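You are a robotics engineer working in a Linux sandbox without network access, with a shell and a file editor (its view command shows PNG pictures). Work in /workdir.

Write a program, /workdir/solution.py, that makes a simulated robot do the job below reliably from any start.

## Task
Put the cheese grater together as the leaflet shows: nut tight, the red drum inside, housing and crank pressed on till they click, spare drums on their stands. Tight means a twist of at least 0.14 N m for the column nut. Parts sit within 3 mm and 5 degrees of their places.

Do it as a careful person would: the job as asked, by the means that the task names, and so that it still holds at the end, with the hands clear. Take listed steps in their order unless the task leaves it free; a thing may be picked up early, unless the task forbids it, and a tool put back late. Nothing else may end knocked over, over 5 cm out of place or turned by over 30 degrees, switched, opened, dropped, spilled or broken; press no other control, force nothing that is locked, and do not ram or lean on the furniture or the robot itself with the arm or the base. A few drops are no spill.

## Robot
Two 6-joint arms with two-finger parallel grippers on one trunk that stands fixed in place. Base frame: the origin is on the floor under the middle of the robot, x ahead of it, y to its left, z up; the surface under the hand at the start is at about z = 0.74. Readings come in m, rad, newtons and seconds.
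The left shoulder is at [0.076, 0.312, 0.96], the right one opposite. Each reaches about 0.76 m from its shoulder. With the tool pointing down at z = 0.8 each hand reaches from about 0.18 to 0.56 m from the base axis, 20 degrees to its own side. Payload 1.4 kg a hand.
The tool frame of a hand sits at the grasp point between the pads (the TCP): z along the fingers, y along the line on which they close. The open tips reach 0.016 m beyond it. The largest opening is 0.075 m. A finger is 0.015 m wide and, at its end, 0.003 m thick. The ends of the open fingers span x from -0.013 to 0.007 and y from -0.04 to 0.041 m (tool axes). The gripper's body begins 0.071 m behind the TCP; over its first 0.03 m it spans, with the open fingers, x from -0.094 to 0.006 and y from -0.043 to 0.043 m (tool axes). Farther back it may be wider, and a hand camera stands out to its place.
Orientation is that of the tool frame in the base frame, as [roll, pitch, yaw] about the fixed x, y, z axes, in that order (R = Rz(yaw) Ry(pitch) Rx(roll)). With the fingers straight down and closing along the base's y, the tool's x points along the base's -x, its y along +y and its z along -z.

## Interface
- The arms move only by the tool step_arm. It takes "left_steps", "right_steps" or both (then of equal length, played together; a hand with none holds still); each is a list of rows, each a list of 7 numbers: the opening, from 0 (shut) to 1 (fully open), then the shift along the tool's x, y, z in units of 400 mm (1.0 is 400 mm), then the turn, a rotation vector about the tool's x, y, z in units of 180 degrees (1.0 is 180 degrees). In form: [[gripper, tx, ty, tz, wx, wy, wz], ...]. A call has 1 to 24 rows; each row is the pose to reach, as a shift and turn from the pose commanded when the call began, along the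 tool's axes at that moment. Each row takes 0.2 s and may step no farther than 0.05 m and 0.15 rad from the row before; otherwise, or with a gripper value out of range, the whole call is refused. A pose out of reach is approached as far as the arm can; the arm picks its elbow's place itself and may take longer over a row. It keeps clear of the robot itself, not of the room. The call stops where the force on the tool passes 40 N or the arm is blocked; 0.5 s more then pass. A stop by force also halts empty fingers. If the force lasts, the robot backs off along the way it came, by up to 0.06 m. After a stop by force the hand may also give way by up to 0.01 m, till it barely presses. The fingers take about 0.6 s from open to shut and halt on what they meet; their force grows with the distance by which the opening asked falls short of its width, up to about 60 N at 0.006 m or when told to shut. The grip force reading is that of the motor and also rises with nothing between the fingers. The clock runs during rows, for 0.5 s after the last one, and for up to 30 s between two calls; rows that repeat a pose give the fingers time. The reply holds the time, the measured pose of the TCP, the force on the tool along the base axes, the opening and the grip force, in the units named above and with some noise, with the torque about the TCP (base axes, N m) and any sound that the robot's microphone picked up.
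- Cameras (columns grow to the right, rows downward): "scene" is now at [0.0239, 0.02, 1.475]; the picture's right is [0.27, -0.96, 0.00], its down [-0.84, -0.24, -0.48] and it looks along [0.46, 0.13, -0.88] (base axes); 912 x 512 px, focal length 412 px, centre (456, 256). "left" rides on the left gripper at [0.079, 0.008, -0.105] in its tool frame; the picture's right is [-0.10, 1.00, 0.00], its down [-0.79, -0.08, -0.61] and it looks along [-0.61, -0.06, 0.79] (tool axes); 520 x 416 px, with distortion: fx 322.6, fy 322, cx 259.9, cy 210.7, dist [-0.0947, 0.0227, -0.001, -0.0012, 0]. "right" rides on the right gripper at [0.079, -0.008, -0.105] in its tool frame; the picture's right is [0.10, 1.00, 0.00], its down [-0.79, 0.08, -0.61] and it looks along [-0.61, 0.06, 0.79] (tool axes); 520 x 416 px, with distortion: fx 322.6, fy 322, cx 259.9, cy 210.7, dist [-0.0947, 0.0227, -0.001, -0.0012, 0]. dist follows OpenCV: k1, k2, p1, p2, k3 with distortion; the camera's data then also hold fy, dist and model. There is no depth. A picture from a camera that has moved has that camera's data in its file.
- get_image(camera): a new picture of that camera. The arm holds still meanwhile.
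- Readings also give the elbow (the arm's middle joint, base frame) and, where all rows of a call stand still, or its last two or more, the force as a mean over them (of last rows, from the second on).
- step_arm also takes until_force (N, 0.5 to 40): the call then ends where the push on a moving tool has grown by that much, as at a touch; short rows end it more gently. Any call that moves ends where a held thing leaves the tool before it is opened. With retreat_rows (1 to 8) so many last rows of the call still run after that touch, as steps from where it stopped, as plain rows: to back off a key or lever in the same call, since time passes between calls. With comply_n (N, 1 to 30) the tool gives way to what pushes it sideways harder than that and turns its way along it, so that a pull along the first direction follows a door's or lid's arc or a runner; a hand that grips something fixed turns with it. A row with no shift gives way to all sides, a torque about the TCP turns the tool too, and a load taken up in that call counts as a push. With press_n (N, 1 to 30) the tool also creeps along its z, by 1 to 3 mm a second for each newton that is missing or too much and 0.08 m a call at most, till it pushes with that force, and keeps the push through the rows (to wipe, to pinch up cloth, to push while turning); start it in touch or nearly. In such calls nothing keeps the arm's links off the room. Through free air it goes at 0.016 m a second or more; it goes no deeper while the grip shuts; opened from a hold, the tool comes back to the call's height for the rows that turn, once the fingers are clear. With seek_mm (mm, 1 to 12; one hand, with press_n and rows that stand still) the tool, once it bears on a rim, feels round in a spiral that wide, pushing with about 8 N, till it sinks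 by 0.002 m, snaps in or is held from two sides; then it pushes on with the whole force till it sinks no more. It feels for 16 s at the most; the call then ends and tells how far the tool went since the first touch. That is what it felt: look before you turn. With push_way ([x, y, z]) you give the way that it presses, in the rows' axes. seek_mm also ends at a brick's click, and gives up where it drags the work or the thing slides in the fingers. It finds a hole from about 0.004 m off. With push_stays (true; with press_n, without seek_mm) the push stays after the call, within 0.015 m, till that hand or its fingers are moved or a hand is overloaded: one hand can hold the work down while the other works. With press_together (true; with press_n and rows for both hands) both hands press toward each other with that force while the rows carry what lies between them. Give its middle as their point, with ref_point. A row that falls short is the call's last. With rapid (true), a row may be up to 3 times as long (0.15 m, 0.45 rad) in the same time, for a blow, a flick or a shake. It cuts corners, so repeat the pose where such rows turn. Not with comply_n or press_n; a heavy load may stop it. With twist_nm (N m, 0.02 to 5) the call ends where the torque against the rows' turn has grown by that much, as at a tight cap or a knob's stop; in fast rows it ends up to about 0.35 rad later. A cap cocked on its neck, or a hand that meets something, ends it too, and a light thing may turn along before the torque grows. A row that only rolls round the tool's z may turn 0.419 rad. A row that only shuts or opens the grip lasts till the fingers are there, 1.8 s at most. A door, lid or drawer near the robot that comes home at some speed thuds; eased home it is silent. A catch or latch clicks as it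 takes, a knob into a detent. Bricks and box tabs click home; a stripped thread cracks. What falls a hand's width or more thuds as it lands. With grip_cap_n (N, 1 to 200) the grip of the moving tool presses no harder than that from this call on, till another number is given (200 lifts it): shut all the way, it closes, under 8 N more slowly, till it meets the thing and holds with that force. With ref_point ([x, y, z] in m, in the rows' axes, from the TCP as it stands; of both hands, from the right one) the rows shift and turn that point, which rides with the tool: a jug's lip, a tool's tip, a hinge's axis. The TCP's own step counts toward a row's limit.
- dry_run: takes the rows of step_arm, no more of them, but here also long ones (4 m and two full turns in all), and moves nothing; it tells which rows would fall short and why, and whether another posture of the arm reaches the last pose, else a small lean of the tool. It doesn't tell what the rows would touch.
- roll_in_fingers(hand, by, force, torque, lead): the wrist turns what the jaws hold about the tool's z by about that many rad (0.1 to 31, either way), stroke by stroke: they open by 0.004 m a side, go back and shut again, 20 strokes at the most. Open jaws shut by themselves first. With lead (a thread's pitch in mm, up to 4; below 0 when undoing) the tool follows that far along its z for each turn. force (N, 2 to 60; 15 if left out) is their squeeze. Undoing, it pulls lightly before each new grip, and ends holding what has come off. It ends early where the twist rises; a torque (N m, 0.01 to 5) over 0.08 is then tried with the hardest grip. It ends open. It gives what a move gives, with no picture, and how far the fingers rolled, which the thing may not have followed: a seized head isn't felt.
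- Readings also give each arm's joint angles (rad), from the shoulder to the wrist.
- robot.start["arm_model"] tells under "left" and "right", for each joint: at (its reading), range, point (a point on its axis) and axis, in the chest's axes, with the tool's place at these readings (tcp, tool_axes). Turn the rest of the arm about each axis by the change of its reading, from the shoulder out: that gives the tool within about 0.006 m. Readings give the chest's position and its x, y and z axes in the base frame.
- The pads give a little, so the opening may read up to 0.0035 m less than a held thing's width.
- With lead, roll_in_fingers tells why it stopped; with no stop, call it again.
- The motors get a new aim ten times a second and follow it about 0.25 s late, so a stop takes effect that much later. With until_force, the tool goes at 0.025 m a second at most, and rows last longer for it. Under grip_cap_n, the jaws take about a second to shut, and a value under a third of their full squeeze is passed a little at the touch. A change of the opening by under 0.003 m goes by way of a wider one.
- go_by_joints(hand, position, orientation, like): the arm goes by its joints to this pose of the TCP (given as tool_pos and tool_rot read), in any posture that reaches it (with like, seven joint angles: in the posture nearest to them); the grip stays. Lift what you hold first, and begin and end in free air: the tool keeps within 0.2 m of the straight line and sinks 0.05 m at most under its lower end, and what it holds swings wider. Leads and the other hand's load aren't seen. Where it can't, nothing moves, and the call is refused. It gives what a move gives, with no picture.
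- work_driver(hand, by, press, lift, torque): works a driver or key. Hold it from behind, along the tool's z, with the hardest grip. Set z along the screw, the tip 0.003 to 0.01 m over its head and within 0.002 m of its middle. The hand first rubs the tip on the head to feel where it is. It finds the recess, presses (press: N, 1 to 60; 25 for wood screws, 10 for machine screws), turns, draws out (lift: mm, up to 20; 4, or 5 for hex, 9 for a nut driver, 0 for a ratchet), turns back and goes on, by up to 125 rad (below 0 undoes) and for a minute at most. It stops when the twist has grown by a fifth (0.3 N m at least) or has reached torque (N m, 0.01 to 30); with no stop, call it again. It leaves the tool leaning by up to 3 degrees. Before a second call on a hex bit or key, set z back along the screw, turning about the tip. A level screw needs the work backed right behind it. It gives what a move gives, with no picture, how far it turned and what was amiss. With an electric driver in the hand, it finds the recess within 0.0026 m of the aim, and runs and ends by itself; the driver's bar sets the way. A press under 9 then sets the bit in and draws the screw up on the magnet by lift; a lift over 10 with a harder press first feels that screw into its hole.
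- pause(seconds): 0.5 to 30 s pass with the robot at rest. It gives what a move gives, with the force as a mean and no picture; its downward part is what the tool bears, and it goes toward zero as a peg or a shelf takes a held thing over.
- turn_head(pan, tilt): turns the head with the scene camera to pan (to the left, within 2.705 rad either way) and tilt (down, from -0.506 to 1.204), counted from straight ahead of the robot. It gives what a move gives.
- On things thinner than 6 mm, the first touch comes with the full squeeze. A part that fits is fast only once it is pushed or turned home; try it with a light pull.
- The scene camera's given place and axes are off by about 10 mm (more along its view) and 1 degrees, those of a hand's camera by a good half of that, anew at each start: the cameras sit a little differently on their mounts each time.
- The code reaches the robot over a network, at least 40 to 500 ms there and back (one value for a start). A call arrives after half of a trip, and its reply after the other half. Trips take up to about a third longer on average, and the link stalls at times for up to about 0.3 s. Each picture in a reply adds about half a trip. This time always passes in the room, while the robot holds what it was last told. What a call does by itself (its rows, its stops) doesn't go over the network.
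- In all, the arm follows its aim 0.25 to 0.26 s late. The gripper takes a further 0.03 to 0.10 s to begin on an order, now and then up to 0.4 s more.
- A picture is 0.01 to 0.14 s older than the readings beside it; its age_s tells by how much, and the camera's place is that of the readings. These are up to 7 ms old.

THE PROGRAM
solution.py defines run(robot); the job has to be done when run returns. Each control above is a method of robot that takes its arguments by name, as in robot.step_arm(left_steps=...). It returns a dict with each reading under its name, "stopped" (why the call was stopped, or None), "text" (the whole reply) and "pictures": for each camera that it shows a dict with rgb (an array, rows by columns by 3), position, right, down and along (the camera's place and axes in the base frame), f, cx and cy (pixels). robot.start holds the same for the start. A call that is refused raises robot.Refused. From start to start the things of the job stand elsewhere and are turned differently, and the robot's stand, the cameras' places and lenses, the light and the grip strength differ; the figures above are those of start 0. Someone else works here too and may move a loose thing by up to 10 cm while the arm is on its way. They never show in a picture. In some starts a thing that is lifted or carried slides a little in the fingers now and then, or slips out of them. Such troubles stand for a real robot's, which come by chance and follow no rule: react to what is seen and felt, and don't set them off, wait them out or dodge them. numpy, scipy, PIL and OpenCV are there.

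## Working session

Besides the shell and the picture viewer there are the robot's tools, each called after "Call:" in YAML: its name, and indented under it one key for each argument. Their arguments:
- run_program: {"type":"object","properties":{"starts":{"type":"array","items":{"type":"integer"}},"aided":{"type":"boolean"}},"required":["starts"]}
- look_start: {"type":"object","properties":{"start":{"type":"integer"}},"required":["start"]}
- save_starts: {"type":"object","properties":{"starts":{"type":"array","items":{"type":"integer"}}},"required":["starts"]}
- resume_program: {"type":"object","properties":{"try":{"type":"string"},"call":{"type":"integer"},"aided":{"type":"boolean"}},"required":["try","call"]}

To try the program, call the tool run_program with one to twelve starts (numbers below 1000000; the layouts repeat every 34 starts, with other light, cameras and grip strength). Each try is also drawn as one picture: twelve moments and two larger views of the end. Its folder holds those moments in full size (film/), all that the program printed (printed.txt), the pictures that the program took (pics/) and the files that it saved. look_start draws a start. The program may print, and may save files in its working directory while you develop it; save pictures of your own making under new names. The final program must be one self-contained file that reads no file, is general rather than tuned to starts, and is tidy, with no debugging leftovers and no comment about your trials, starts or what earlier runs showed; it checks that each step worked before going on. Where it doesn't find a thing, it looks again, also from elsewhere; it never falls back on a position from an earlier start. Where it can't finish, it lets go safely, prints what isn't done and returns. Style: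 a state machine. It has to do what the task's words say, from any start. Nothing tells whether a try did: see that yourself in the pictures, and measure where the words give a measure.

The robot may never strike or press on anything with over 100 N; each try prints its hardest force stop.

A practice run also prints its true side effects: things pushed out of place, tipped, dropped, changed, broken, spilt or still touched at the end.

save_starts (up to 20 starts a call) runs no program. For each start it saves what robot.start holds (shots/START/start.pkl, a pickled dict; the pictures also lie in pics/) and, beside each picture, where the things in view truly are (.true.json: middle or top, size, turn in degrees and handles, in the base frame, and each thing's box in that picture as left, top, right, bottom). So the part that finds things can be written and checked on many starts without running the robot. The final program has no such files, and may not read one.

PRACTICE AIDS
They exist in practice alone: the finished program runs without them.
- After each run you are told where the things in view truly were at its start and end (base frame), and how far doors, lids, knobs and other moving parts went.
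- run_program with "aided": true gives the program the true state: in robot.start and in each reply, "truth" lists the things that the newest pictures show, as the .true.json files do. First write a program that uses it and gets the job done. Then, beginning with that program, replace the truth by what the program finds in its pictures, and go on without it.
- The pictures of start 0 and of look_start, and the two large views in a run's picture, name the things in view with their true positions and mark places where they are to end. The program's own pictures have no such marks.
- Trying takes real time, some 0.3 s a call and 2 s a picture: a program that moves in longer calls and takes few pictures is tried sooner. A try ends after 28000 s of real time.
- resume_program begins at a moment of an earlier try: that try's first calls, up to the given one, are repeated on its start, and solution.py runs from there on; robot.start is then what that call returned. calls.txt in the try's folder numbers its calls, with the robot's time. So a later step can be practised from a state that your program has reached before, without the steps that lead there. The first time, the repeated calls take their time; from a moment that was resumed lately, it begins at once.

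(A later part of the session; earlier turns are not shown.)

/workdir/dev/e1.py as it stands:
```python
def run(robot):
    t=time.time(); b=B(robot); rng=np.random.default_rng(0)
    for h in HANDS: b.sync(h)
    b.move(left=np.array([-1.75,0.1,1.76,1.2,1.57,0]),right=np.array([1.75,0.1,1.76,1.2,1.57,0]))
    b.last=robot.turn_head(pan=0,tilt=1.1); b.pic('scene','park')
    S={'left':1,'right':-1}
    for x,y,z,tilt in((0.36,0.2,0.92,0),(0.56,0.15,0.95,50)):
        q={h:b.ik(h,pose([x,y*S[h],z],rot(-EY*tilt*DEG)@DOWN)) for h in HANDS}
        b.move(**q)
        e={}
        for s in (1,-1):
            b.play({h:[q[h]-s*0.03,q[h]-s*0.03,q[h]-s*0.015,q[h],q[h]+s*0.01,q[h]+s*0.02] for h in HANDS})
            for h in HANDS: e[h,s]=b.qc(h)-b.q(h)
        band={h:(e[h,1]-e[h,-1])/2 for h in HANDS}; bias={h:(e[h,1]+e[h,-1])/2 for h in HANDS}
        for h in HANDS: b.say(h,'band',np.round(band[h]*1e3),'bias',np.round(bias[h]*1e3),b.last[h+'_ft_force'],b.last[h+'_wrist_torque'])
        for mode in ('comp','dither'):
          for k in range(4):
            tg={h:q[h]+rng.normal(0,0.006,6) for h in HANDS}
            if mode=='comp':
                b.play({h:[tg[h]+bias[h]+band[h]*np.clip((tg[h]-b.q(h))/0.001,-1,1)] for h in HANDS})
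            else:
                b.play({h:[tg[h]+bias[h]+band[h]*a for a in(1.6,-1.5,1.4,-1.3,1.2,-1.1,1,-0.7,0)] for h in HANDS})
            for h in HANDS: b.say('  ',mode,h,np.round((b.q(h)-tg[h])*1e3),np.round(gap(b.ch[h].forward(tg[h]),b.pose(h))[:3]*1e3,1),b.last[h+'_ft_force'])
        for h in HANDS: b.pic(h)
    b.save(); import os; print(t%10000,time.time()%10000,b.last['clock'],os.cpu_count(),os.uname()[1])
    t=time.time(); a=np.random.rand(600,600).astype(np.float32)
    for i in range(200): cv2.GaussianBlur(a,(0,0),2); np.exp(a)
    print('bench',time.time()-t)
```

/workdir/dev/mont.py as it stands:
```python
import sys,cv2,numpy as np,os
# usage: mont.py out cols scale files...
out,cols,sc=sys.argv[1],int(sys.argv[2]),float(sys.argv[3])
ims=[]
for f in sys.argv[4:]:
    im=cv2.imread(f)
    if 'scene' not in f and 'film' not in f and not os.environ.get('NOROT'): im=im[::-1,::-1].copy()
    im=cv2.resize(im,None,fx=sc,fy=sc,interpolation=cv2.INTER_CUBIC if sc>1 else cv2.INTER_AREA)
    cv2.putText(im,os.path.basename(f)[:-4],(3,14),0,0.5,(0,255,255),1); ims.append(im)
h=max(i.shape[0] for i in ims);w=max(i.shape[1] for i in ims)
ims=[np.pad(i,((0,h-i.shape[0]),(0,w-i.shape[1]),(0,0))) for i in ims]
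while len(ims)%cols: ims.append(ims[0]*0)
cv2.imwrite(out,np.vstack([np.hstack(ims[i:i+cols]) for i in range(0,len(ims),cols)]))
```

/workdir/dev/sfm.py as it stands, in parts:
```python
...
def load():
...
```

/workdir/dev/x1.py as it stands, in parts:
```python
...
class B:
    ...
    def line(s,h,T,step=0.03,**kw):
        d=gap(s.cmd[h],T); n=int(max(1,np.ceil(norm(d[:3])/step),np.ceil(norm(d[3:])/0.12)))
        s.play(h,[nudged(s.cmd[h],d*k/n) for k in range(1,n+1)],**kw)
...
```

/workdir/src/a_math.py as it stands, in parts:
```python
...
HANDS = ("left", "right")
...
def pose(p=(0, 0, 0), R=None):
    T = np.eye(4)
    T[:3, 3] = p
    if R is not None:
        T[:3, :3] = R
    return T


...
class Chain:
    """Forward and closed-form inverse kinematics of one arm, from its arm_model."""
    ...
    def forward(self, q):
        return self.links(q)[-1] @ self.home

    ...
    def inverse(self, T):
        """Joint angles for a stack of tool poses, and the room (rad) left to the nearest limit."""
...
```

Call:
run_program:
  starts: [1,6,8,9,19,30]

```text
start 1: the program crashed; ended at 13 s after 9 calls; force stops 0; side effects: none; picture: runs/008_start1/film.png
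truly, at the start (base frame, m): grater column middle [0.458, -0.283, 0.795], turned -90.0 degrees; coarse drum middle [0.307, 0.132, 0.784], turned 78.0 degrees; fine drum middle [0.461, 0.132, 0.802], turned 78.0 degrees; medium drum middle [0.289, 0.437, 0.767], turned 165.0 degrees; feed chute middle [0.344, -0.501, 0.779], turned 99.0 degrees; food pusher middle [0.371, 0.235, 0.793], turned 115.0 degrees; catch cup middle [0.483, 0.332, 0.778], turned 95.0 degrees; column nut middle [0.34, -0.06, 0.761], turned -116.0 degrees; grater housing middle [0.292, -0.409, 0.801], turned -165.0 degrees; grater crank middle [0.299, -0.316, 0.763], turned 0.0 degrees; green napkin middle [0.349, 0.583, 0.76], its own corners [[0.371, 0.568, 0.74], [0.333, 0.462, 0.741], [0.396, 0.543, 0.751], [0.332, 0.727, 0.741]], 18% lying open; grater board middle [0.397, -0.088, 0.759], turned -90.0 degrees; grater base middle [0.452, -0.088, 0.768], turned -90.0 degrees; red striped towel middle [0.605, 0.532, 0.759], its own corners [[0.58, 0.619, 0.753], [0.514, 0.499, 0.741], [0.592, 0.423, 0.742], [0.778, 0.571, 0.742]], 31% lying open
truly, at the end (base frame, m): grater column middle [0.458, -0.283, 0.795], turned -90.0 degrees; coarse drum middle [0.307, 0.132, 0.784], turned 78.0 degrees; fine drum middle [0.461, 0.132, 0.802], turned 78.0 degrees; medium drum middle [0.289, 0.437, 0.767], turned 165.0 degrees; feed chute middle [0.344, -0.501, 0.779], turned 99.0 degrees; food pusher middle [0.371, 0.235, 0.793], turned 115.0 degrees; catch cup middle [0.483, 0.332, 0.778], turned 95.0 degrees; column nut middle [0.34, -0.06, 0.761], turned -116.0 degrees; grater housing middle [0.292, -0.409, 0.801], turned -165.0 degrees; grater crank middle [0.299, -0.316, 0.763], turned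 0.0 degrees; grater board middle [0.397, -0.088, 0.759], turned -90.0 degrees; grater base middle [0.452, -0.088, 0.768], turned -90.0 degrees; grater leaflet middle [0.738, -0.145, 0.873], turned -73.0 degrees; green napkin middle [0.349, 0.583, 0.76], its own corners [[0.371, 0.568, 0.74], [0.333, 0.462, 0.741], [0.396, 0.543, 0.751], [0.332, 0.727, 0.741]], 18% lying open; red striped towel middle [0.605, 0.532, 0.759], its own corners [[0.58, 0.619, 0.753], [0.514, 0.499, 0.741], [0.592, 0.423, 0.742], [0.778, 0.571, 0.742]], 31% lying open
Traceback (most recent call last):
  File "solution.py", line 219, in run
    b.play({h:[tg[h]+bias[h]+band[h]*np.clip((tg[h]-b.q(h))/0.001,-1,1)] for h in HANDS})
    ~~~~~~^^^^^^^^^^^^^^^^^^^^^^^^^^^^^^^^^^^^^^^^^^^^^^^^^^^^^^^^^^^^^^^^^^^^^^^^^^^^^^^
  File "solution.py", line 181, in play
    s.last=s.r.step_arm(**a,**kw)
           ~~~~~~~~~~~~^^^^^^^^^^
Refused: row 1 steps farther than a row can; nothing moved

start 6: the program crashed; ended at 18 s after 9 calls; force stops 0; side effects: none; picture: runs/008_start6/film.png
truly, at the start (base frame, m): grater column middle [0.557, -0.268, 0.795], turned 6.0 degrees; coarse drum middle [0.357, 0.332, 0.784], turned 36.0 degrees; fine drum middle [0.469, 0.392, 0.802], turned 128.0 degrees; medium drum middle [0.561, 0.491, 0.802], turned 149.0 degrees; feed chute middle [0.55, -0.133, 0.779], turned -89.0 degrees; food pusher middle [0.286, 0.518, 0.793], turned 51.0 degrees; catch cup middle [0.424, 0.569, 0.766], turned -128.0 degrees; column nut middle [0.264, 0.246, 0.749], turned -24.0 degrees; grater housing middle [0.409, -0.418, 0.769], turned 36.0 degrees; grater crank middle [0.349, -0.116, 0.763], turned 0.0 degrees; green napkin middle [0.4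, 0.783, 0.76], its own corners [[0.421, 0.768, 0.74], [0.383, 0.662, 0.741], [0.446, 0.743, 0.751], [0.382, 0.927, 0.741]], 18% lying open
truly, at the end (base frame, m): grater column middle [0.557, -0.268, 0.795], turned 6.0 degrees; coarse drum middle [0.357, 0.332, 0.784], turned 36.0 degrees; fine drum middle [0.469, 0.392, 0.802], turned 128.0 degrees; medium drum middle [0.561, 0.491, 0.802], turned 149.0 degrees; feed chute middle [0.55, -0.133, 0.779], turned -89.0 degrees; food pusher middle [0.286, 0.518, 0.793], turned 51.0 degrees; catch cup middle [0.424, 0.569, 0.766], turned -128.0 degrees; column nut middle [0.264, 0.246, 0.749], turned -24.0 degrees; grater housing middle [0.409, -0.418, 0.769], turned 36.0 degrees; grater crank middle [0.349, -0.116, 0.763], turned 0.0 degrees; grater board middle [0.447, 0.112, 0.759], turned -90.0 degrees; grater base middle [0.502, 0.112, 0.768], turned -90.0 degrees
Traceback (most recent call last):
  File "solution.py", line 219, in run
    b.play({h:[tg[h]+bias[h]+band[h]*np.clip((tg[h]-b.q(h))/0.001,-1,1)] for h in HANDS})
    ~~~~~~^^^^^^^^^^^^^^^^^^^^^^^^^^^^^^^^^^^^^^^^^^^^^^^^^^^^^^^^^^^^^^^^^^^^^^^^^^^^^^^
  File "solution.py", line 181, in play
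    s.last=s.r.step_arm(**a,**kw)
           ~~~~~~~~~~~~^^^^^^^^^^
Refused: row 1 steps farther than a row can; nothing moved

start 8: the program crashed; ended at 15 s after 9 calls; force stops 0; side effects: none; picture: runs/008_start8/film.png
truly, at the start (base frame, m): grater column middle [0.206, -0.197, 0.795], turned 1.0 degrees; coarse drum middle [0.257, 0.132, 0.784], turned 78.0 degrees; fine drum middle [0.335, 0.2, 0.802], turned -87.0 degrees; medium drum middle [0.456, 0.133, 0.802], turned -7.0 degrees; feed chute middle [0.225, -0.514, 0.779], turned 51.0 degrees; food pusher middle [0.362, 0.133, 0.793], turned 176.0 degrees; catch cup middle [0.383, 0.317, 0.778], turned 159.0 degrees; column nut middle [0.338, -0.346, 0.761], turned -56.0 degrees; grater housing middle [0.432, -0.488, 0.801], turned -164.0 degrees; grater crank middle [0.249, -0.316, 0.763], turned 0.0 degrees; grater board middle [0.347, -0.088, 0.759], turned -90.0 degrees; grater base middle [0.402, -0.088, 0.768], turned -90.0 degrees
truly, at the end (base frame, m): grater column middle [0.206, -0.197, 0.795], turned 1.0 degrees; coarse drum middle [0.257, 0.132, 0.784], turned 78.0 degrees; fine drum middle [0.335, 0.2, 0.802], turned -87.0 degrees; medium drum middle [0.456, 0.133, 0.802], turned -7.0 degrees; food pusher middle [0.362, 0.133, 0.793], turned 176.0 degrees; catch cup middle [0.383, 0.317, 0.778], turned 159.0 degrees; column nut middle [0.338, -0.346, 0.761], turned -56.0 degrees; grater housing middle [0.432, -0.488, 0.801], turned -164.0 degrees; grater crank middle [0.249, -0.316, 0.763], turned 0.0 degrees; grater base middle [0.402, -0.088, 0.768], turned -90.0 degrees; grater board middle [0.347, -0.088, 0.759], turned -90.0 degrees; grater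 leaflet middle [0.704, -0.166, 0.873], turned -71.0 degrees
Traceback (most recent call last):
  File "solution.py", line 219, in run
    b.play({h:[tg[h]+bias[h]+band[h]*np.clip((tg[h]-b.q(h))/0.001,-1,1)] for h in HANDS})
    ~~~~~~^^^^^^^^^^^^^^^^^^^^^^^^^^^^^^^^^^^^^^^^^^^^^^^^^^^^^^^^^^^^^^^^^^^^^^^^^^^^^^^
  File "solution.py", line 181, in play
    s.last=s.r.step_arm(**a,**kw)
           ~~~~~~~~~~~~^^^^^^^^^^
Refused: row 1 steps farther than a row can; nothing moved

start 9: the program crashed; ended at 14 s after 9 calls; force stops 0; side effects: none; picture: runs/008_start9/film.png
truly, at the start (base frame, m): grater column middle [0.397, -0.347, 0.795], turned 0.0 degrees; coarse drum middle [0.457, 0.232, 0.784], turned 83.0 degrees; fine drum middle [0.411, 0.531, 0.767], turned 1.0 degrees; medium drum middle [0.407, 0.356, 0.802], turned 157.0 degrees; feed chute middle [0.545, -0.393, 0.779], turned 169.0 degrees; food pusher middle [0.554, 0.258, 0.793], turned 143.0 degrees; catch cup middle [0.642, 0.227, 0.778], turned -12.0 degrees; column nut middle [0.487, -0.037, 0.761], turned 175.0 degrees; grater housing middle [0.634, -0.366, 0.801], turned -14.0 degrees; grater crank middle [0.449, -0.216, 0.763], turned 0.0 degrees; green napkin middle [0.5, 0.683, 0.76], its own corners [[0.521, 0.668, 0.74], [0.483, 0.562, 0.741], [0.546, 0.643, 0.751], [0.482, 0.826, 0.741]], 18% lying open
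truly, at the end (base frame, m): grater column middle [0.397, -0.347, 0.795], turned 0.0 degrees; coarse drum middle [0.457, 0.232, 0.784], turned 83.0 degrees; fine drum middle [0.411, 0.531, 0.767], turned 1.0 degrees; medium drum middle [0.407, 0.356, 0.802], turned 157.0 degrees; feed chute middle [0.545, -0.393, 0.779], turned 169.0 degrees; food pusher middle [0.554, 0.258, 0.793], turned 143.0 degrees; catch cup middle [0.642, 0.227, 0.778], turned -12.0 degrees; column nut middle [0.487, -0.037, 0.761], turned 175.0 degrees; grater housing middle [0.634, -0.366, 0.801], turned -14.0 degrees; grater crank middle [0.449, -0.216, 0.763], turned 0.0 degrees; grater board middle [0.547, 0.012, 0.759], turned -90.0 degrees; grater base middle [0.602, 0.012, 0.768], turned -90.0 degrees
Traceback (most recent call last):
  File "solution.py", line 219, in run
    b.play({h:[tg[h]+bias[h]+band[h]*np.clip((tg[h]-b.q(h))/0.001,-1,1)] for h in HANDS})
    ~~~~~~^^^^^^^^^^^^^^^^^^^^^^^^^^^^^^^^^^^^^^^^^^^^^^^^^^^^^^^^^^^^^^^^^^^^^^^^^^^^^^^
  File "solution.py", line 181, in play
    s.last=s.r.step_arm(**a,**kw)
           ~~~~~~~~~~~~^^^^^^^^^^
Refused: row 1 steps farther than a row can; nothing moved

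start 19: the program crashed; ended at 14 s after 9 calls; force stops 0; side effects: none; picture: runs/008_start19/film.png
truly, at the start (base frame, m): grater column middle [0.411, -0.501, 0.795], turned 154.0 degrees; coarse drum middle [0.307, 0.132, 0.784], turned 0.0 degrees; fine drum middle [0.487, 0.112, 0.802], turned -90.0 degrees; medium drum middle [0.515, 0.252, 0.802], turned -114.0 degrees; feed chute middle [0.254, -0.486, 0.779], turned 113.0 degrees; food pusher middle [0.387, 0.155, 0.793], turned 160.0 degrees; catch cup middle [0.419, 0.297, 0.778], turned 93.0 degrees; column nut middle [0.272, -0.057, 0.761], turned 119.0 degrees; grater housing middle [0.597, -0.298, 0.777], turned -30.0 degrees; grater crank middle [0.299, -0.316, 0.763], turned 0.0 degrees; green napkin middle [0.349, 0.583, 0.76], its own corners [[0.371, 0.568, 0.74], [0.333, 0.462, 0.741], [0.396, 0.543, 0.751], [0.332, 0.727, 0.741]], 18% lying open; grater board middle [0.397, -0.088, 0.759], turned -90.0 degrees; grater base middle [0.452, -0.088, 0.768], turned -90.0 degrees; red striped towel middle [0.605, 0.532, 0.759], its own corners [[0.58, 0.619, 0.753], [0.514, 0.499, 0.741], [0.592, 0.423, 0.742], [0.778, 0.571, 0.742]], 31% lying open
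truly, at the end (base frame, m): grater column middle [0.411, -0.501, 0.795], turned 154.0 degrees; coarse drum middle [0.307, 0.132, 0.784], turned 0.0 degrees; fine drum middle [0.487, 0.112, 0.802], turned -90.0 degrees; medium drum middle [0.515, 0.252, 0.802], turned -114.0 degrees; feed chute middle [0.254, -0.486, 0.779], turned 113.0 degrees; food pusher middle [0.387, 0.155, 0.793], turned 160.0 degrees; catch cup middle [0.419, 0.297, 0.778], turned 93.0 degrees; column nut middle [0.272, -0.057, 0.761], turned 119.0 degrees; grater housing middle [0.597, -0.298, 0.777], turned -30.0 degrees; grater crank middle [0.299, -0.316, 0.763], turned 0.0 degrees; grater board middle [0.397, -0.088, 0.759], turned -90.0 degrees; grater base middle [0.452, -0.088, 0.768], turned -90.0 degrees; grater leaflet middle [0.766, -0.112, 0.873], turned -92.0 degrees
Traceback (most recent call last):
  File "solution.py", line 219, in run
    b.play({h:[tg[h]+bias[h]+band[h]*np.clip((tg[h]-b.q(h))/0.001,-1,1)] for h in HANDS})
    ~~~~~~^^^^^^^^^^^^^^^^^^^^^^^^^^^^^^^^^^^^^^^^^^^^^^^^^^^^^^^^^^^^^^^^^^^^^^^^^^^^^^^
  File "solution.py", line 181, in play
    s.last=s.r.step_arm(**a,**kw)
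           ~~~~~~~~~~~~^^^^^^^^^^
Refused: row 1 steps farther than a row can; nothing moved

start 30: the program crashed; ended at 17 s after 9 calls; force stops 0; side effects: none; picture: runs/008_start30/film.png
truly, at the start (base frame, m): grater column middle [0.473, -0.133, 0.795], turned -122.0 degrees; coarse drum middle [0.307, 0.332, 0.784], turned 3.0 degrees; fine drum middle [0.457, 0.314, 0.802], turned 22.0 degrees; medium drum middle [0.275, 0.452, 0.802], turned -83.0 degrees; feed chute middle [0.287, -0.338, 0.775], turned -175.0 degrees; food pusher middle [0.425, 0.621, 0.761], turned -166.0 degrees; catch cup middle [0.46, 0.475, 0.778], turned 97.0 degrees; column nut middle [0.239, -0.229, 0.761], turned 153.0 degrees; grater housing middle [0.426, -0.244, 0.801], turned 5.0 degrees; grater crank middle [0.299, -0.116, 0.763], turned 0.0 degrees; grater board middle [0.397, 0.112, 0.759], turned -90.0 degrees; grater base middle [0.452, 0.112, 0.768], turned -90.0 degrees; green napkin middle [0.35, 0.783, 0.76], its own corners [[0.371, 0.768, 0.74], [0.333, 0.662, 0.741], [0.396, 0.743, 0.751], [0.332, 0.927, 0.741]], 18% lying open
truly, at the end (base frame, m): grater column middle [0.473, -0.133, 0.795], turned -122.0 degrees; coarse drum middle [0.307, 0.332, 0.784], turned 3.0 degrees; fine drum middle [0.457, 0.314, 0.802], turned 22.0 degrees; medium drum middle [0.275, 0.452, 0.802], turned -83.0 degrees; feed chute middle [0.287, -0.338, 0.775], turned -175.0 degrees; food pusher middle [0.425, 0.621, 0.761], turned -166.0 degrees; catch cup middle [0.46, 0.475, 0.778], turned 97.0 degrees; column nut middle [0.239, -0.229, 0.761], turned 153.0 degrees; grater housing middle [0.426, -0.244, 0.801], turned 5.0 degrees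; grater crank middle [0.299, -0.116, 0.763], turned 0.0 degrees; grater board middle [0.397, 0.112, 0.759], turned -90.0 degrees; grater base middle [0.452, 0.112, 0.768], turned -90.0 degrees; grater leaflet middle [0.745, 0.021, 0.873], turned -96.0 degrees
Traceback (most recent call last):
  File "solution.py", line 219, in run
    b.play({h:[tg[h]+bias[h]+band[h]*np.clip((tg[h]-b.q(h))/0.001,-1,1)] for h in HANDS})
    ~~~~~~^^^^^^^^^^^^^^^^^^^^^^^^^^^^^^^^^^^^^^^^^^^^^^^^^^^^^^^^^^^^^^^^^^^^^^^^^^^^^^^
  File "solution.py", line 181, in play
    s.last=s.r.step_arm(**a,**kw)
           ~~~~~~~~~~~~^^^^^^^^^^
Refused: row 1 steps farther than a row can; nothing moved
```

```bash
cd /workdir; for d in runs/008*; do echo $d; cut -c1-400 $d/o.txt; done; cat runs/008_start1/calls.txt; ls -l --time-style=full-iso runs/008*/o.txt runs/008*/film.png | awk '{print $7,$9}'
```

```text
runs/008_start1
NOTE None ["right hand out of reach, approached as far as the arm can: row 13 (row 13: the arm would meet the robot's body; short by 0.037 m and 0.14 rad)"]
left band [4. 8. 8. 2. 7. 5.] bias [ 0.  0. -2. -1. -1. -0.] [0.9, -1.7, 0.1] [0.03, 0.02, 0.04]
right band [ 4. 13.  2.  8.  5.  5.] bias [141.   5. -10.  -1.  -5.   4.] [-2.4, -0.5, -1.4] [0.02, 0.01, 0.03]
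runs/008_start19
NOTE None ["right hand out of reach, approached as far as the arm can: row 12 (row 12: the arm would meet the robot's body; short by 0.005 m and 0.017 rad)"]
left band [ 4. 13.  2.  8.  9.  3.] bias [-146.   22.  -23.   -1.    6.  -12.] [-1.5, -0.2, -1.3] [0.05, 0.03, 0.03]
right band [4. 9. 6. 6. 4. 4.] bias [160.  25.  -9. -19.  -7.   3.] [1.1, -0.1, -1.8] [-0.02, 0.02, 0.01]
runs/008_start30
NOTE None ["right hand out of reach, approached as far as the arm can: row 12 (row 12: the arm would meet the robot's body; short by 0.013 m and 0.07 rad)"]
left band [1. 9. 5. 3. 6. 3.] bias [-157.   44.  -57.    8.    9.  -22.] [1.8, -1.7, -0.9] [0.04, 0.0, 0.0]
right band [6. 9. 6. 5. 8. 6.] bias [195.  76. -79.  -3.  -8. -15.] [-0.4, 0.7, -2.6] [-0.03, 0.03, 0.0]
runs/008_start6
NOTE None ["right hand out of reach, approached as far as the arm can: row 14 (row 14: the arm would meet the robot's body; short by 0.04 m and 0.105 rad)"]
left band [ 4. 12.  5.  5.  6.  7.] bias [ 2. -1. -1. -1.  0.  5.] [0.3, -0.2, -1.6] [0.06, -0.05, 0.02]
right band [ 7. 14.  4.  5.  7.  8.] bias [116. -32.  53. -22.  -7.   5.] [0.3, 1.7, -1.3] [-0.01, -0.01, -0.05]
runs/008_start8
NOTE None ["right hand out of reach, approached as far as the arm can: row 13 (row 13: the arm would meet the robot's body; short by 0.038 m and 0.14 rad)"]
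left band [ 7. 22. -9. 10. -5. 10.] bias [-528. -399.  715. -290.   25.  139.] [-4.2, 4.3, -2.5] [-0.03, 0.0, -0.03]
right band [ 7.  5. 10.  0.  3.  8.] bias [156.   9.   3. -21.  -6.   8.] [3.3, 0.2, 0.1] [-0.03, 0.01, -0.01]
runs/008_start9
NOTE None ["right hand out of reach, approached as far as the arm can: row 15 (row 15: the arm would meet the robot's body; short by 0.042 m and 0.105 rad)"]
left band [ 5. 11.  5.  3.  6.  6.] bias [-0.  1. -1. -4. -3. -2.] [-0.8, 0.6, -0.8] [0.0, 0.02, 0.02]
right band [ 4. 11.  7.  3.  2.  8.] bias [112. -43.  90. -46.  -5.   7.] [1.3, 0.7, -0.7] [-0.05, 0.04, -0.03]
1 0.8 s go_by_joints
2 1.5 s go_by_joints
3 4.7 s step_arm
4 5.8 s turn_head
5 5.9 s get_image
6 9.3 s step_arm
7 11.1 s step_arm
8 12.8 s step_arm
00:00:00.000000000 runs/008_start1/film.png
02:22:26.117659527 runs/008_start1/o.txt
00:00:00.000000000 runs/008_start19/film.png
02:21:47.673438401 runs/008_start19/o.txt
00:00:00.000000000 runs/008_start30/film.png
02:21:49.826874427 runs/008_start30/o.txt
00:00:00.000000000 runs/008_start6/film.png
02:21:50.063165857 runs/008_start6/o.txt
00:00:00.000000000 runs/008_start8/film.png
02:21:49.333438326 runs/008_start8/o.txt
00:00:00.000000000 runs/008_start9/film.png
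02:22:29.017452133 runs/008_start9/o.txt
```

```bash
cd /workdir; python3 dev/mont.py v/a.png 2 0.9 runs/008_start{1,6,8,9,19,30}/pics/005_scene.png; cat > /tmp/k.py <<'EOF'
exec(open('src/a_math.py').read())
import pickle
d=pickle.load(open('shots/1/start.pkl','rb'))
c=Chain(d['arm_model']['right'],[0,0,.96]); print(c.axes, c.points, c.low,c.high, d['right_joint angles'],d['right_tool_pos'])
for a in (1.0,1.5,1.75,-1.75): print(c.forward([a,.1,1.76,1.2,1.57,0])[:3,3])
c=Chain(d['arm_model']['left'],[0,0,.96]); print(c.axes, d['left_joint angles'],d['left_tool_pos'])
EOF
python3 /tmp/k.py
```

```text
[[ 0.  0.  1.]
 [ 0.  1.  0.]
 [ 0.  1. -0.]
 [ 0.  1. -0.]
 [ 1. -0. -0.]
 [ 0.  1. -0.]] [[ 0.06       -0.3         0.9191    ]
 [ 0.08003023 -0.30000772  0.96      ]
 [ 0.08000532 -0.29998002  1.2239531 ]
 [ 0.01999234 -0.30001414  1.46890691]
 [-0.01954534 -0.30001825  1.5428805 ]
 [ 0.01995199 -0.26468687  1.54281123]] [-2.58309 -1.53589  0.03491 -1.53589  0.03491 -2.05949] [3.01942 2.05949 3.05433 1.53589 3.10669 2.05949] [0.056, 0.122, 0.0, 1.731, 1.285, 1.566, 0.054] [0.3204, -0.2822, 0.9712]
[ 0.20794115 -0.0693631   0.96718143]
[ 0.07925735 -0.02667031  0.96718143]
[ 0.01103584 -0.03040312  0.96718143]
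[ 0.01128275 -0.5696416   0.96718143]
[[ 0.  0. -1.]
 [-0.  1.  0.]
 [-0.  1. -0.]
 [-0.  1. -0.]
 [-1. -0.  0.]
 [-0.  1. -0.]] [-0.302, 0.112, 0.0, 1.756, 1.279, 1.581, -0.298] [0.3019, 0.3907, 0.9685][ WARN:0@0.012] global loadsave.cpp:275 findDecoder imread_('runs/008_start1/pics/005_scene.png'): can't open/read file: check file path/integrity
Traceback (most recent call last):
  File "/workdir/dev/mont.py", line 8, in <module>
    im=cv2.resize(im,None,fx=sc,fy=sc,interpolation=cv2.INTER_CUBIC if sc>1 else cv2.INTER_AREA)
cv2.error: OpenCV(4.12.0) /io/opencv/modules/imgproc/src/resize.cpp:4208: error: (-215:Assertion failed) !ssize.empty() in function 'resize'
```

View /workdir/v/a.png

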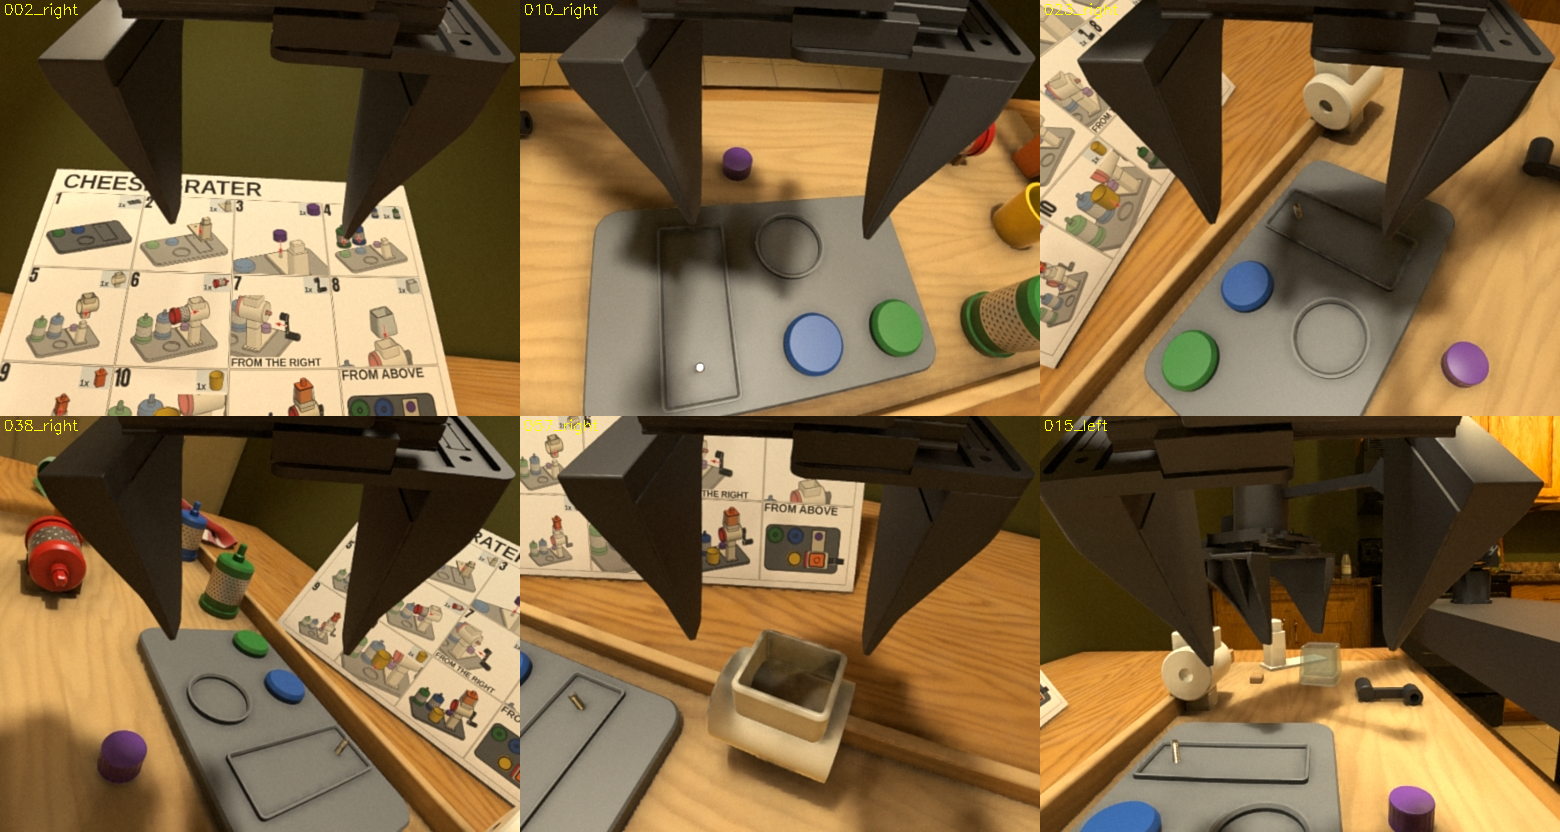

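```bash
cd /workdir; rm -rf runs/008*; sed -i 's/right=np.array(\[1.75/right=np.array([-1.75/' dev/e1.py; cat src/a_math.py dev/x2.py dev/e1.py > solution.py
```

```text
(no output)
```

Call:
run_program:
  starts: [8,9,30]
  aided: true

```text
start 8: the program ran to its end; ended at 50 s after 31 calls; force stops 0; side effects: none; picture: runs/009_start8/film.png
truly, at the start (base frame, m): grater column middle [0.206, -0.197, 0.795], turned 1.0 degrees; coarse drum middle [0.257, 0.132, 0.784], turned 78.0 degrees; fine drum middle [0.335, 0.2, 0.802], turned -87.0 degrees; medium drum middle [0.456, 0.133, 0.802], turned -7.0 degrees; feed chute middle [0.225, -0.514, 0.779], turned 51.0 degrees; food pusher middle [0.362, 0.133, 0.793], turned 176.0 degrees; catch cup middle [0.383, 0.317, 0.778], turned 159.0 degrees; column nut middle [0.338, -0.346, 0.761], turned -56.0 degrees; grater housing middle [0.432, -0.488, 0.801], turned -164.0 degrees; grater crank middle [0.249, -0.316, 0.763], turned 0.0 degrees; grater board middle [0.347, -0.088, 0.759], turned -90.0 degrees; grater base middle [0.402, -0.088, 0.768], turned -90.0 degrees
truly, at the end (base frame, m): grater column middle [0.206, -0.197, 0.795], turned 1.0 degrees; coarse drum middle [0.257, 0.132, 0.784], turned 78.0 degrees; fine drum middle [0.335, 0.2, 0.802], turned -87.0 degrees; medium drum middle [0.456, 0.133, 0.802], turned -7.0 degrees; food pusher middle [0.362, 0.133, 0.793], turned 176.0 degrees; catch cup middle [0.383, 0.317, 0.778], turned 159.0 degrees; column nut middle [0.338, -0.346, 0.761], turned -56.0 degrees; grater housing middle [0.432, -0.488, 0.801], turned -164.0 degrees; grater crank middle [0.249, -0.316, 0.763], turned 0.0 degrees; grater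 leaflet middle [0.704, -0.166, 0.873], turned -71.0 degrees; grater base middle [0.402, -0.088, 0.768], turned -90.0 degrees; grater board middle [0.347, -0.088, 0.759], turned -90.0 degrees; red striped towel middle [0.555, 0.532, 0.759], its own corners [[0.53, 0.619, 0.753], [0.464, 0.499, 0.741], [0.542, 0.423, 0.742], [0.728, 0.571, 0.742]], 31% lying open
2618.9213302135468 2694.736079931259 49.5 2 vm
bench 0.33268165588378906

start 9: the program ran to its end; ended at 45 s after 31 calls; force stops 0; side effects: none; picture: runs/009_start9/film.png
truly, at the start (base frame, m): grater column middle [0.397, -0.347, 0.795], turned 0.0 degrees; coarse drum middle [0.457, 0.232, 0.784], turned 83.0 degrees; fine drum middle [0.411, 0.531, 0.767], turned 1.0 degrees; medium drum middle [0.407, 0.356, 0.802], turned 157.0 degrees; feed chute middle [0.545, -0.393, 0.779], turned 169.0 degrees; food pusher middle [0.554, 0.258, 0.793], turned 143.0 degrees; catch cup middle [0.642, 0.227, 0.778], turned -12.0 degrees; column nut middle [0.487, -0.037, 0.761], turned 175.0 degrees; grater housing middle [0.634, -0.366, 0.801], turned -14.0 degrees; grater crank middle [0.449, -0.216, 0.763], turned 0.0 degrees; green napkin middle [0.5, 0.683, 0.76], its own corners [[0.521, 0.668, 0.74], [0.483, 0.562, 0.741], [0.546, 0.643, 0.751], [0.482, 0.826, 0.741]], 18% lying open
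truly, at the end (base frame, m): grater column middle [0.397, -0.347, 0.795], turned 0.0 degrees; coarse drum middle [0.457, 0.232, 0.784], turned 83.0 degrees; fine drum middle [0.411, 0.531, 0.767], turned 1.0 degrees; medium drum middle [0.407, 0.356, 0.802], turned 157.0 degrees; feed chute middle [0.545, -0.393, 0.779], turned 169.0 degrees; food pusher middle [0.554, 0.258, 0.793], turned 143.0 degrees; catch cup middle [0.642, 0.227, 0.778], turned -12.0 degrees; column nut middle [0.487, -0.037, 0.761], turned 175.0 degrees; grater housing middle [0.634, -0.366, 0.801], turned -14.0 degrees; grater crank middle [0.449, -0.216, 0.763], turned 0.0 degrees; grater base middle [0.602, 0.012, 0.768], turned -90.0 degrees; grater board middle [0.547, 0.012, 0.759], turned -90.0 degrees; grater leaflet middle [0.857, 0.081, 0.873], turned -84.0 degrees
2619.6779732704163 2686.194151163101 44.8 2 vm
bench 0.32047533988952637

start 30: the program ran to its end; ended at 60 s after 31 calls; force stops 0; side effects: none; picture: runs/009_start30/film.png
truly, at the start (base frame, m): grater column middle [0.473, -0.133, 0.795], turned -122.0 degrees; coarse drum middle [0.307, 0.332, 0.784], turned 3.0 degrees; fine drum middle [0.457, 0.314, 0.802], turned 22.0 degrees; medium drum middle [0.275, 0.452, 0.802], turned -83.0 degrees; feed chute middle [0.287, -0.338, 0.775], turned -175.0 degrees; food pusher middle [0.425, 0.621, 0.761], turned -166.0 degrees; catch cup middle [0.46, 0.475, 0.778], turned 97.0 degrees; column nut middle [0.239, -0.229, 0.761], turned 153.0 degrees; grater housing middle [0.426, -0.244, 0.801], turned 5.0 degrees; grater crank middle [0.299, -0.116, 0.763], turned 0.0 degrees; grater board middle [0.397, 0.112, 0.759], turned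 -90.0 degrees; grater base middle [0.452, 0.112, 0.768], turned -90.0 degrees; green napkin middle [0.35, 0.783, 0.76], its own corners [[0.371, 0.768, 0.74], [0.333, 0.662, 0.741], [0.396, 0.743, 0.751], [0.332, 0.927, 0.741]], 18% lying open
truly, at the end (base frame, m): grater column middle [0.473, -0.133, 0.795], turned -122.0 degrees; coarse drum middle [0.307, 0.332, 0.784], turned 3.0 degrees; fine drum middle [0.457, 0.314, 0.802], turned 22.0 degrees; medium drum middle [0.275, 0.452, 0.802], turned -83.0 degrees; feed chute middle [0.287, -0.338, 0.775], turned -175.0 degrees; catch cup middle [0.46, 0.475, 0.778], turned 97.0 degrees; column nut middle [0.239, -0.229, 0.761], turned 153.0 degrees; grater housing middle [0.426, -0.244, 0.801], turned 5.0 degrees; grater crank middle [0.299, -0.116, 0.763], turned 0.0 degrees; grater base middle [0.452, 0.112, 0.768], turned -90.0 degrees; grater leaflet middle [0.745, 0.021, 0.873], turned -96.0 degrees; grater board middle [0.397, 0.112, 0.759], turned -90.0 degrees
2618.953415632248 2705.437343120575 58.0 2 vm
bench 0.3774757385253906
```

```bash
cd /workdir; for d in runs/009*; do echo $d; grep -v '^   ' $d/o.txt | cut -c1-300; done; grep '^   ' runs/009_start8/o.txt; ls runs/009_start8/pics
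```

```text
runs/009_start30
left band [ 3. 12.  3.  5.  6.  5.] bias [-0. -5.  4. -4.  0.  1.] [-3.2, 0.6, -1.1] [0.02, 0.0, 0.06]
right band [ 6. 14.  1.  5.  6.  4.] bias [ 0. -4. -2.  1.  1. -1.] [2.1, 1.8, -2.0] [-0.01, 0.03, -0.01]
left band [ 2. 16.  2.  6.  3.  6.] bias [ 3.  3. -6.  0.  5.  1.] [-1.2, 0.4, -1.7] [-0.01, -0.01, 0.07]
right band [ 2. 12.  8.  8.  5.  4.] bias [-0. -1. -4.  2.  2.  3.] [-2.7, -1.1, -2.1] [0.02, 0.01, 0.0]
runs/009_start8
left band [ 4.  8. 10.  2.  7.  5.] bias [ 3. -1. -3.  4.  0.  4.] [1.3, -0.9, -0.6] [0.03, 0.03, 0.0]
right band [ 6. 10.  8.  4.  5.  8.] bias [-2. -3. -4.  4. -4. -1.] [-0.8, -0.5, -1.1] [0.0, -0.03, -0.03]
left band [4. 7. 8. 4. 4. 5.] bias [-2. -2. -1. -0. -2. -1.] [4.1, -1.6, 0.5] [0.02, 0.06, 0.01]
right band [ 3. 18. -1.  7.  6.  3.] bias [-3.  1.  2.  0. -4.  0.] [1.5, 1.9, 0.0] [-0.02, 0.02, -0.05]
runs/009_start9
left band [ 6. 10.  7.  2.  8.  7.] bias [ 1.  1. -2. -3. -1. -1.] [0.4, -0.8, -0.3] [0.02, 0.0, 0.01]
right band [ 3. 10.  5.  9.  6.  7.] bias [ 0. -1. -2.  2. -0.  2.] [2.7, 1.4, -1.3] [-0.07, 0.02, -0.05]
left band [ 2. 13.  3.  4.  3.  5.] bias [-0.  0. -5.  0. -1.  0.] [-2.2, 0.6, -1.7] [-0.02, 0.0, 0.04]
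right band [ 2. 13.  5.  8.  3.  3.] bias [  1.   4. -13.  10.   0.   1.] [-1.3, -0.6, -2.1] [0.0, 0.01, -0.03]
   comp left [ 3.  4. -5.  3.  5.  3.] [ 0.4 -0.2  0.1] [-2.3, 1.4, 0.7]
   comp right [ 3. -3.  4.  0. -0.  7.] [-1.3  1.   0.3] [0.9, 0.2, 1.9]
   comp left [  7.   7. -11.   4.   0.   5.] [ 1.  -2.6  0.4] [-2.3, -0.5, -1.0]
   comp right [-1. -1.  3. -3. -1. -5.] [-0.  -0.4 -0.4] [-0.1, 0.6, -0.4]
   comp left [ 0.  4. -1.  4.  2.  1.] [-0.6  0.4 -0.5] [0.3, 0.5, 0.0]
   comp right [-7.  3. -5.  3. -4.  4.] [ 1.1 -1.2  0.2] [-2.2, -0.4, -2.7]
   comp left [ 2.  2. -7.  4. -5.  2.] [ 0.5 -1.7  1.2] [2.6, -1.1, -0.2]
   comp right [ 2. -1. -2.  2. -3.  3.] [-0.3  1.1  0.8] [0.7, -1.7, 1.2]
   dither left [-1.  3. -6.  8.  3.  7.] [-0.2  0.6  0.6] [-2.5, 0.6, -0.8]
   dither right [-2. -3.  4.  1. -3.  0.] [-1.2 -0.5  0.1] [-0.1, -0.9, -0.6]
   dither left [ 5.  2. -4.  4. -1.  4.] [-0.5 -1.9  0.5] [-0.3, 0.0, -0.5]
   dither right [ 1.  1. -9.  5. -5.  3.] [1.  1.5 1.8] [0.6, 0.1, -0.3]
   dither left [-2. -2.  1. -4. -3.  0.] [ 0.5 -0.2  0.4] [2.5, -0.3, 1.3]
   dither right [ 2.  2. -1.  4. -3. -2.] [-1.   0.8  0. ] [2.6, 1.5, 0.3]
   dither left [ 6. -1.  0.  5.  2.  2.] [-1.7 -1.   0.6] [-3.6, 1.2, -1.4]
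   dither right [ -8.   4. -10.   6.  -8.  -7.] [ 1.6 -1.   1.4] [-0.8, 0.8, 0.2]
   comp left [-5. -4.  4. -4. -6.  1.] [0.2 1.7 0.9] [2.7, 0.2, 0.9]
   comp right [ -6.  -1. -22.  21.  -1.   1.] [ 2.2 -2.2  5.9] [5.8, 2.8, 0.6]
   comp left [  0.  -9.  10. -11.  -2.   1.] [-0.7 -0.4  1.9] [2.0, -0.4, 1.6]
   comp right [ -2.   6. -15.   7.  -2.   3.] [2.5 0.5 2. ] [-3.3, -1.1, 0.1]
   comp left [-2. -6.  4.  0.  3. -2.] [-0.6  1.9  1.7] [0.2, 0.3, 1.1]
   comp right [-2.  1. -6.  8. -9.  1.] [-0.1  0.6  0.6] [-4.7, -1.7, -1.2]
   comp left [-1. -5. -3.  5. -1.  1.] [-0.2  0.3  3. ] [-4.0, 1.9, -0.2]
   comp right [ -3.  11. -12.   9.  -1.   1.] [ 1.4 -0.8 -2.2] [-0.9, -0.5, 1.2]
   dither left [-0.  4. -5.  4. -3. -0.] [ 0.3 -0.2 -0.7] [1.7, -0.3, 0.7]
   dither right [-5.  0.  8.  0. -4.  1.] [-1.3 -2.6 -3.4] [-2.7, -1.3, -1.4]
   dither left [ 0. -0. -2. -0. -3.  1.] [ 0.3 -0.9  1.1] [1.3, 0.6, -0.5]
   dither right [-3. -0.  5.  2. -6. -0.] [-1.4 -1.  -2.4] [-1.6, 0.0, -0.9]
   dither left [-6.  1.  3.  1. -5. -2.] [-0.2  2.7 -1.8] [-2.6, 1.2, -1.6]
   dither right [-5. -1.  5.  1. -6.  0.] [-0.8 -2.  -2. ] [-2.2, -0.3, -0.5]
   dither left [-4. -3. -1.  6. -5. -3.] [-0.4  1.4  1.1] [1.5, -0.9, 1.0]
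   dither right [-3.  2. -5.  2. -5.  1.] [ 1.  -0.7  0.2] [1.4, 0.4, 0.6]
000_left.json
000_left.png
000_right.json
000_right.png
000_scene.json
000_scene.png
006_scene.json
006_scene.png
021_left.json
021_left.png
023_right.json
023_right.png
038_left.json
038_left.png
039_right.json
039_right.png
```

```bash
cd /workdir; python3 -c "import matplotlib; print(matplotlib.__version__)"; cat > /tmp/k.py <<'EOF'
exec(open('src/a_math.py').read())
import pickle,glob
np.set_printoptions(precision=1,suppress=True,linewidth=200)
d=pickle.load(open('shots/1/start.pkl','rb'))
ch={h:Chain(d['arm_model'][h],[0,0,.96]) for h in HANDS}
P=lambda r,h: pose(r[h+'_tool_pos'],Rotation.from_euler('xyz',r[h+'_tool_rot']).as_matrix())
im=np.full((800,1200,3),255,np.uint8)
for j in range(6):
    o=(200+400*(j%3),200+400*(j//3))
    for k in range(-30,31,10): cv2.line(im,(o[0]-190,o[1]+6*k),(o[0]+190,o[1]+6*k),(200,)*3 if k else (0,0,0)); cv2.line(im,(o[0]+5*k,o[1]-190),(o[0]+5*k,o[1]+190),(200,)*3 if k else (0,0,0))
for f,col in zip(sorted(glob.glob('runs/009*/log.pkl')),[(255,0,0),(0,160,0),(0,0,255)]):
    L=[e for e in pickle.load(open(f,'rb')) if e[0]=='move']
    for i in [4,5,6,7,15,16,17,18]:
        for h in HANDS:
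            ik=lambda T: ch[h].inverse(T)[0][0]*1e3
            c=ik(L[i][1][h]); a=ik(P(L[i-1][2],h)); b=ik(P(L[i][2],h))
            if i<6: print(b-np.array(L[i][2][h+'_joint angles'])[Chain.USED]*1e3)
            for j in range(6): cv2.circle(im,(int(200+400*(j%3)+5*(c-a)[j]),int(200+400*(j//3)-6*(c-b)[j])),4,col,-1 if h=='left' else 1)
cv2.imwrite('v/a.png',im)
print(L[5][2]['text'])
EOF
python3 /tmp/k.py
```

```text
[-0.2  0.8 -0.1  0.2 -1.1  0.4]
[ 0.2 -0.4 -1.4  1.2 -0.7  0.5]
[-0.8  1.6 -0.3  0.2  0.5 -0.2]
[ 0.5 -0.1 -0.  -0.3 -0.7  0.9]
[ 0.7  0.2 -1.1 -0.7 -0.2  0.3]
[ 0.7 -0.5 -0.6  0.2  0.6  0.1]
[-0.4  0.1 -1.3 -0.6  0.6  0.2]
[ 0.2 -0.2  1.8 -2.1 -0.6 -0.4]
[ 0.8  1.7 -1.7  1.3 -1.2  0.3]
[-0.4 -1.2  2.2 -2.  -0.6 -0.9]
[-0.8  0.  -0.2  0.4  0.2 -1.2]
[-0.9 -0.5  0.1  0.2 -0.   1.7]
clock: 14.8
left_tool_pos: [0.3639, 0.2029, 0.9206]
left_tool_rot: [-3.128, 0.009, -3.131]
left_ft_force: [-2.5, 0.4, -0.9]
left_wrist_torque: [0.05, 0.02, 0.04]
left_grip_width: 0.0751
left_gripper_force: 0.0
left_joint angles: [0.267, 0.349, 0.0, 1.649, 1.131, 1.56, 0.278]
left_elbow: [0.1661, 0.271, 1.208]
right_tool_pos: [0.3585, -0.1988, 0.92]
right_tool_rot: [3.141, -0.015, 3.141]
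right_ft_force: [2.2, 1.3, 0.4]
right_wrist_torque: [0.04, 0.0, 0.01]
right_grip_width: 0.0751
right_gripper_force: 0.1
right_joint angles: [0.286, 0.36, 0.0, 1.641, 1.155, 1.566, 0.284]
right_elbow: [0.1679, -0.2681, 1.207]
left joints allow a turn about the tool's z of: [2.443, -1.745]
right joints allow a turn about the tool's z of: [1.745, -2.443]
chest position: [-0.0, 0.0001, 0.9599]
chest axes: [[1.0, 0.0, 0.0], [0.0, 1.0, 0.0], [0.0, 0.0, 1.0]]
head pan, tilt: [-0.002, 1.1]Traceback (most recent call last):
  File "<string>", line 1, in <module>
    import matplotlib; print(matplotlib.__version__)
    ^^^^^^^^^^^^^^^^^
ModuleNotFoundError: No module named 'matplotlib'
```

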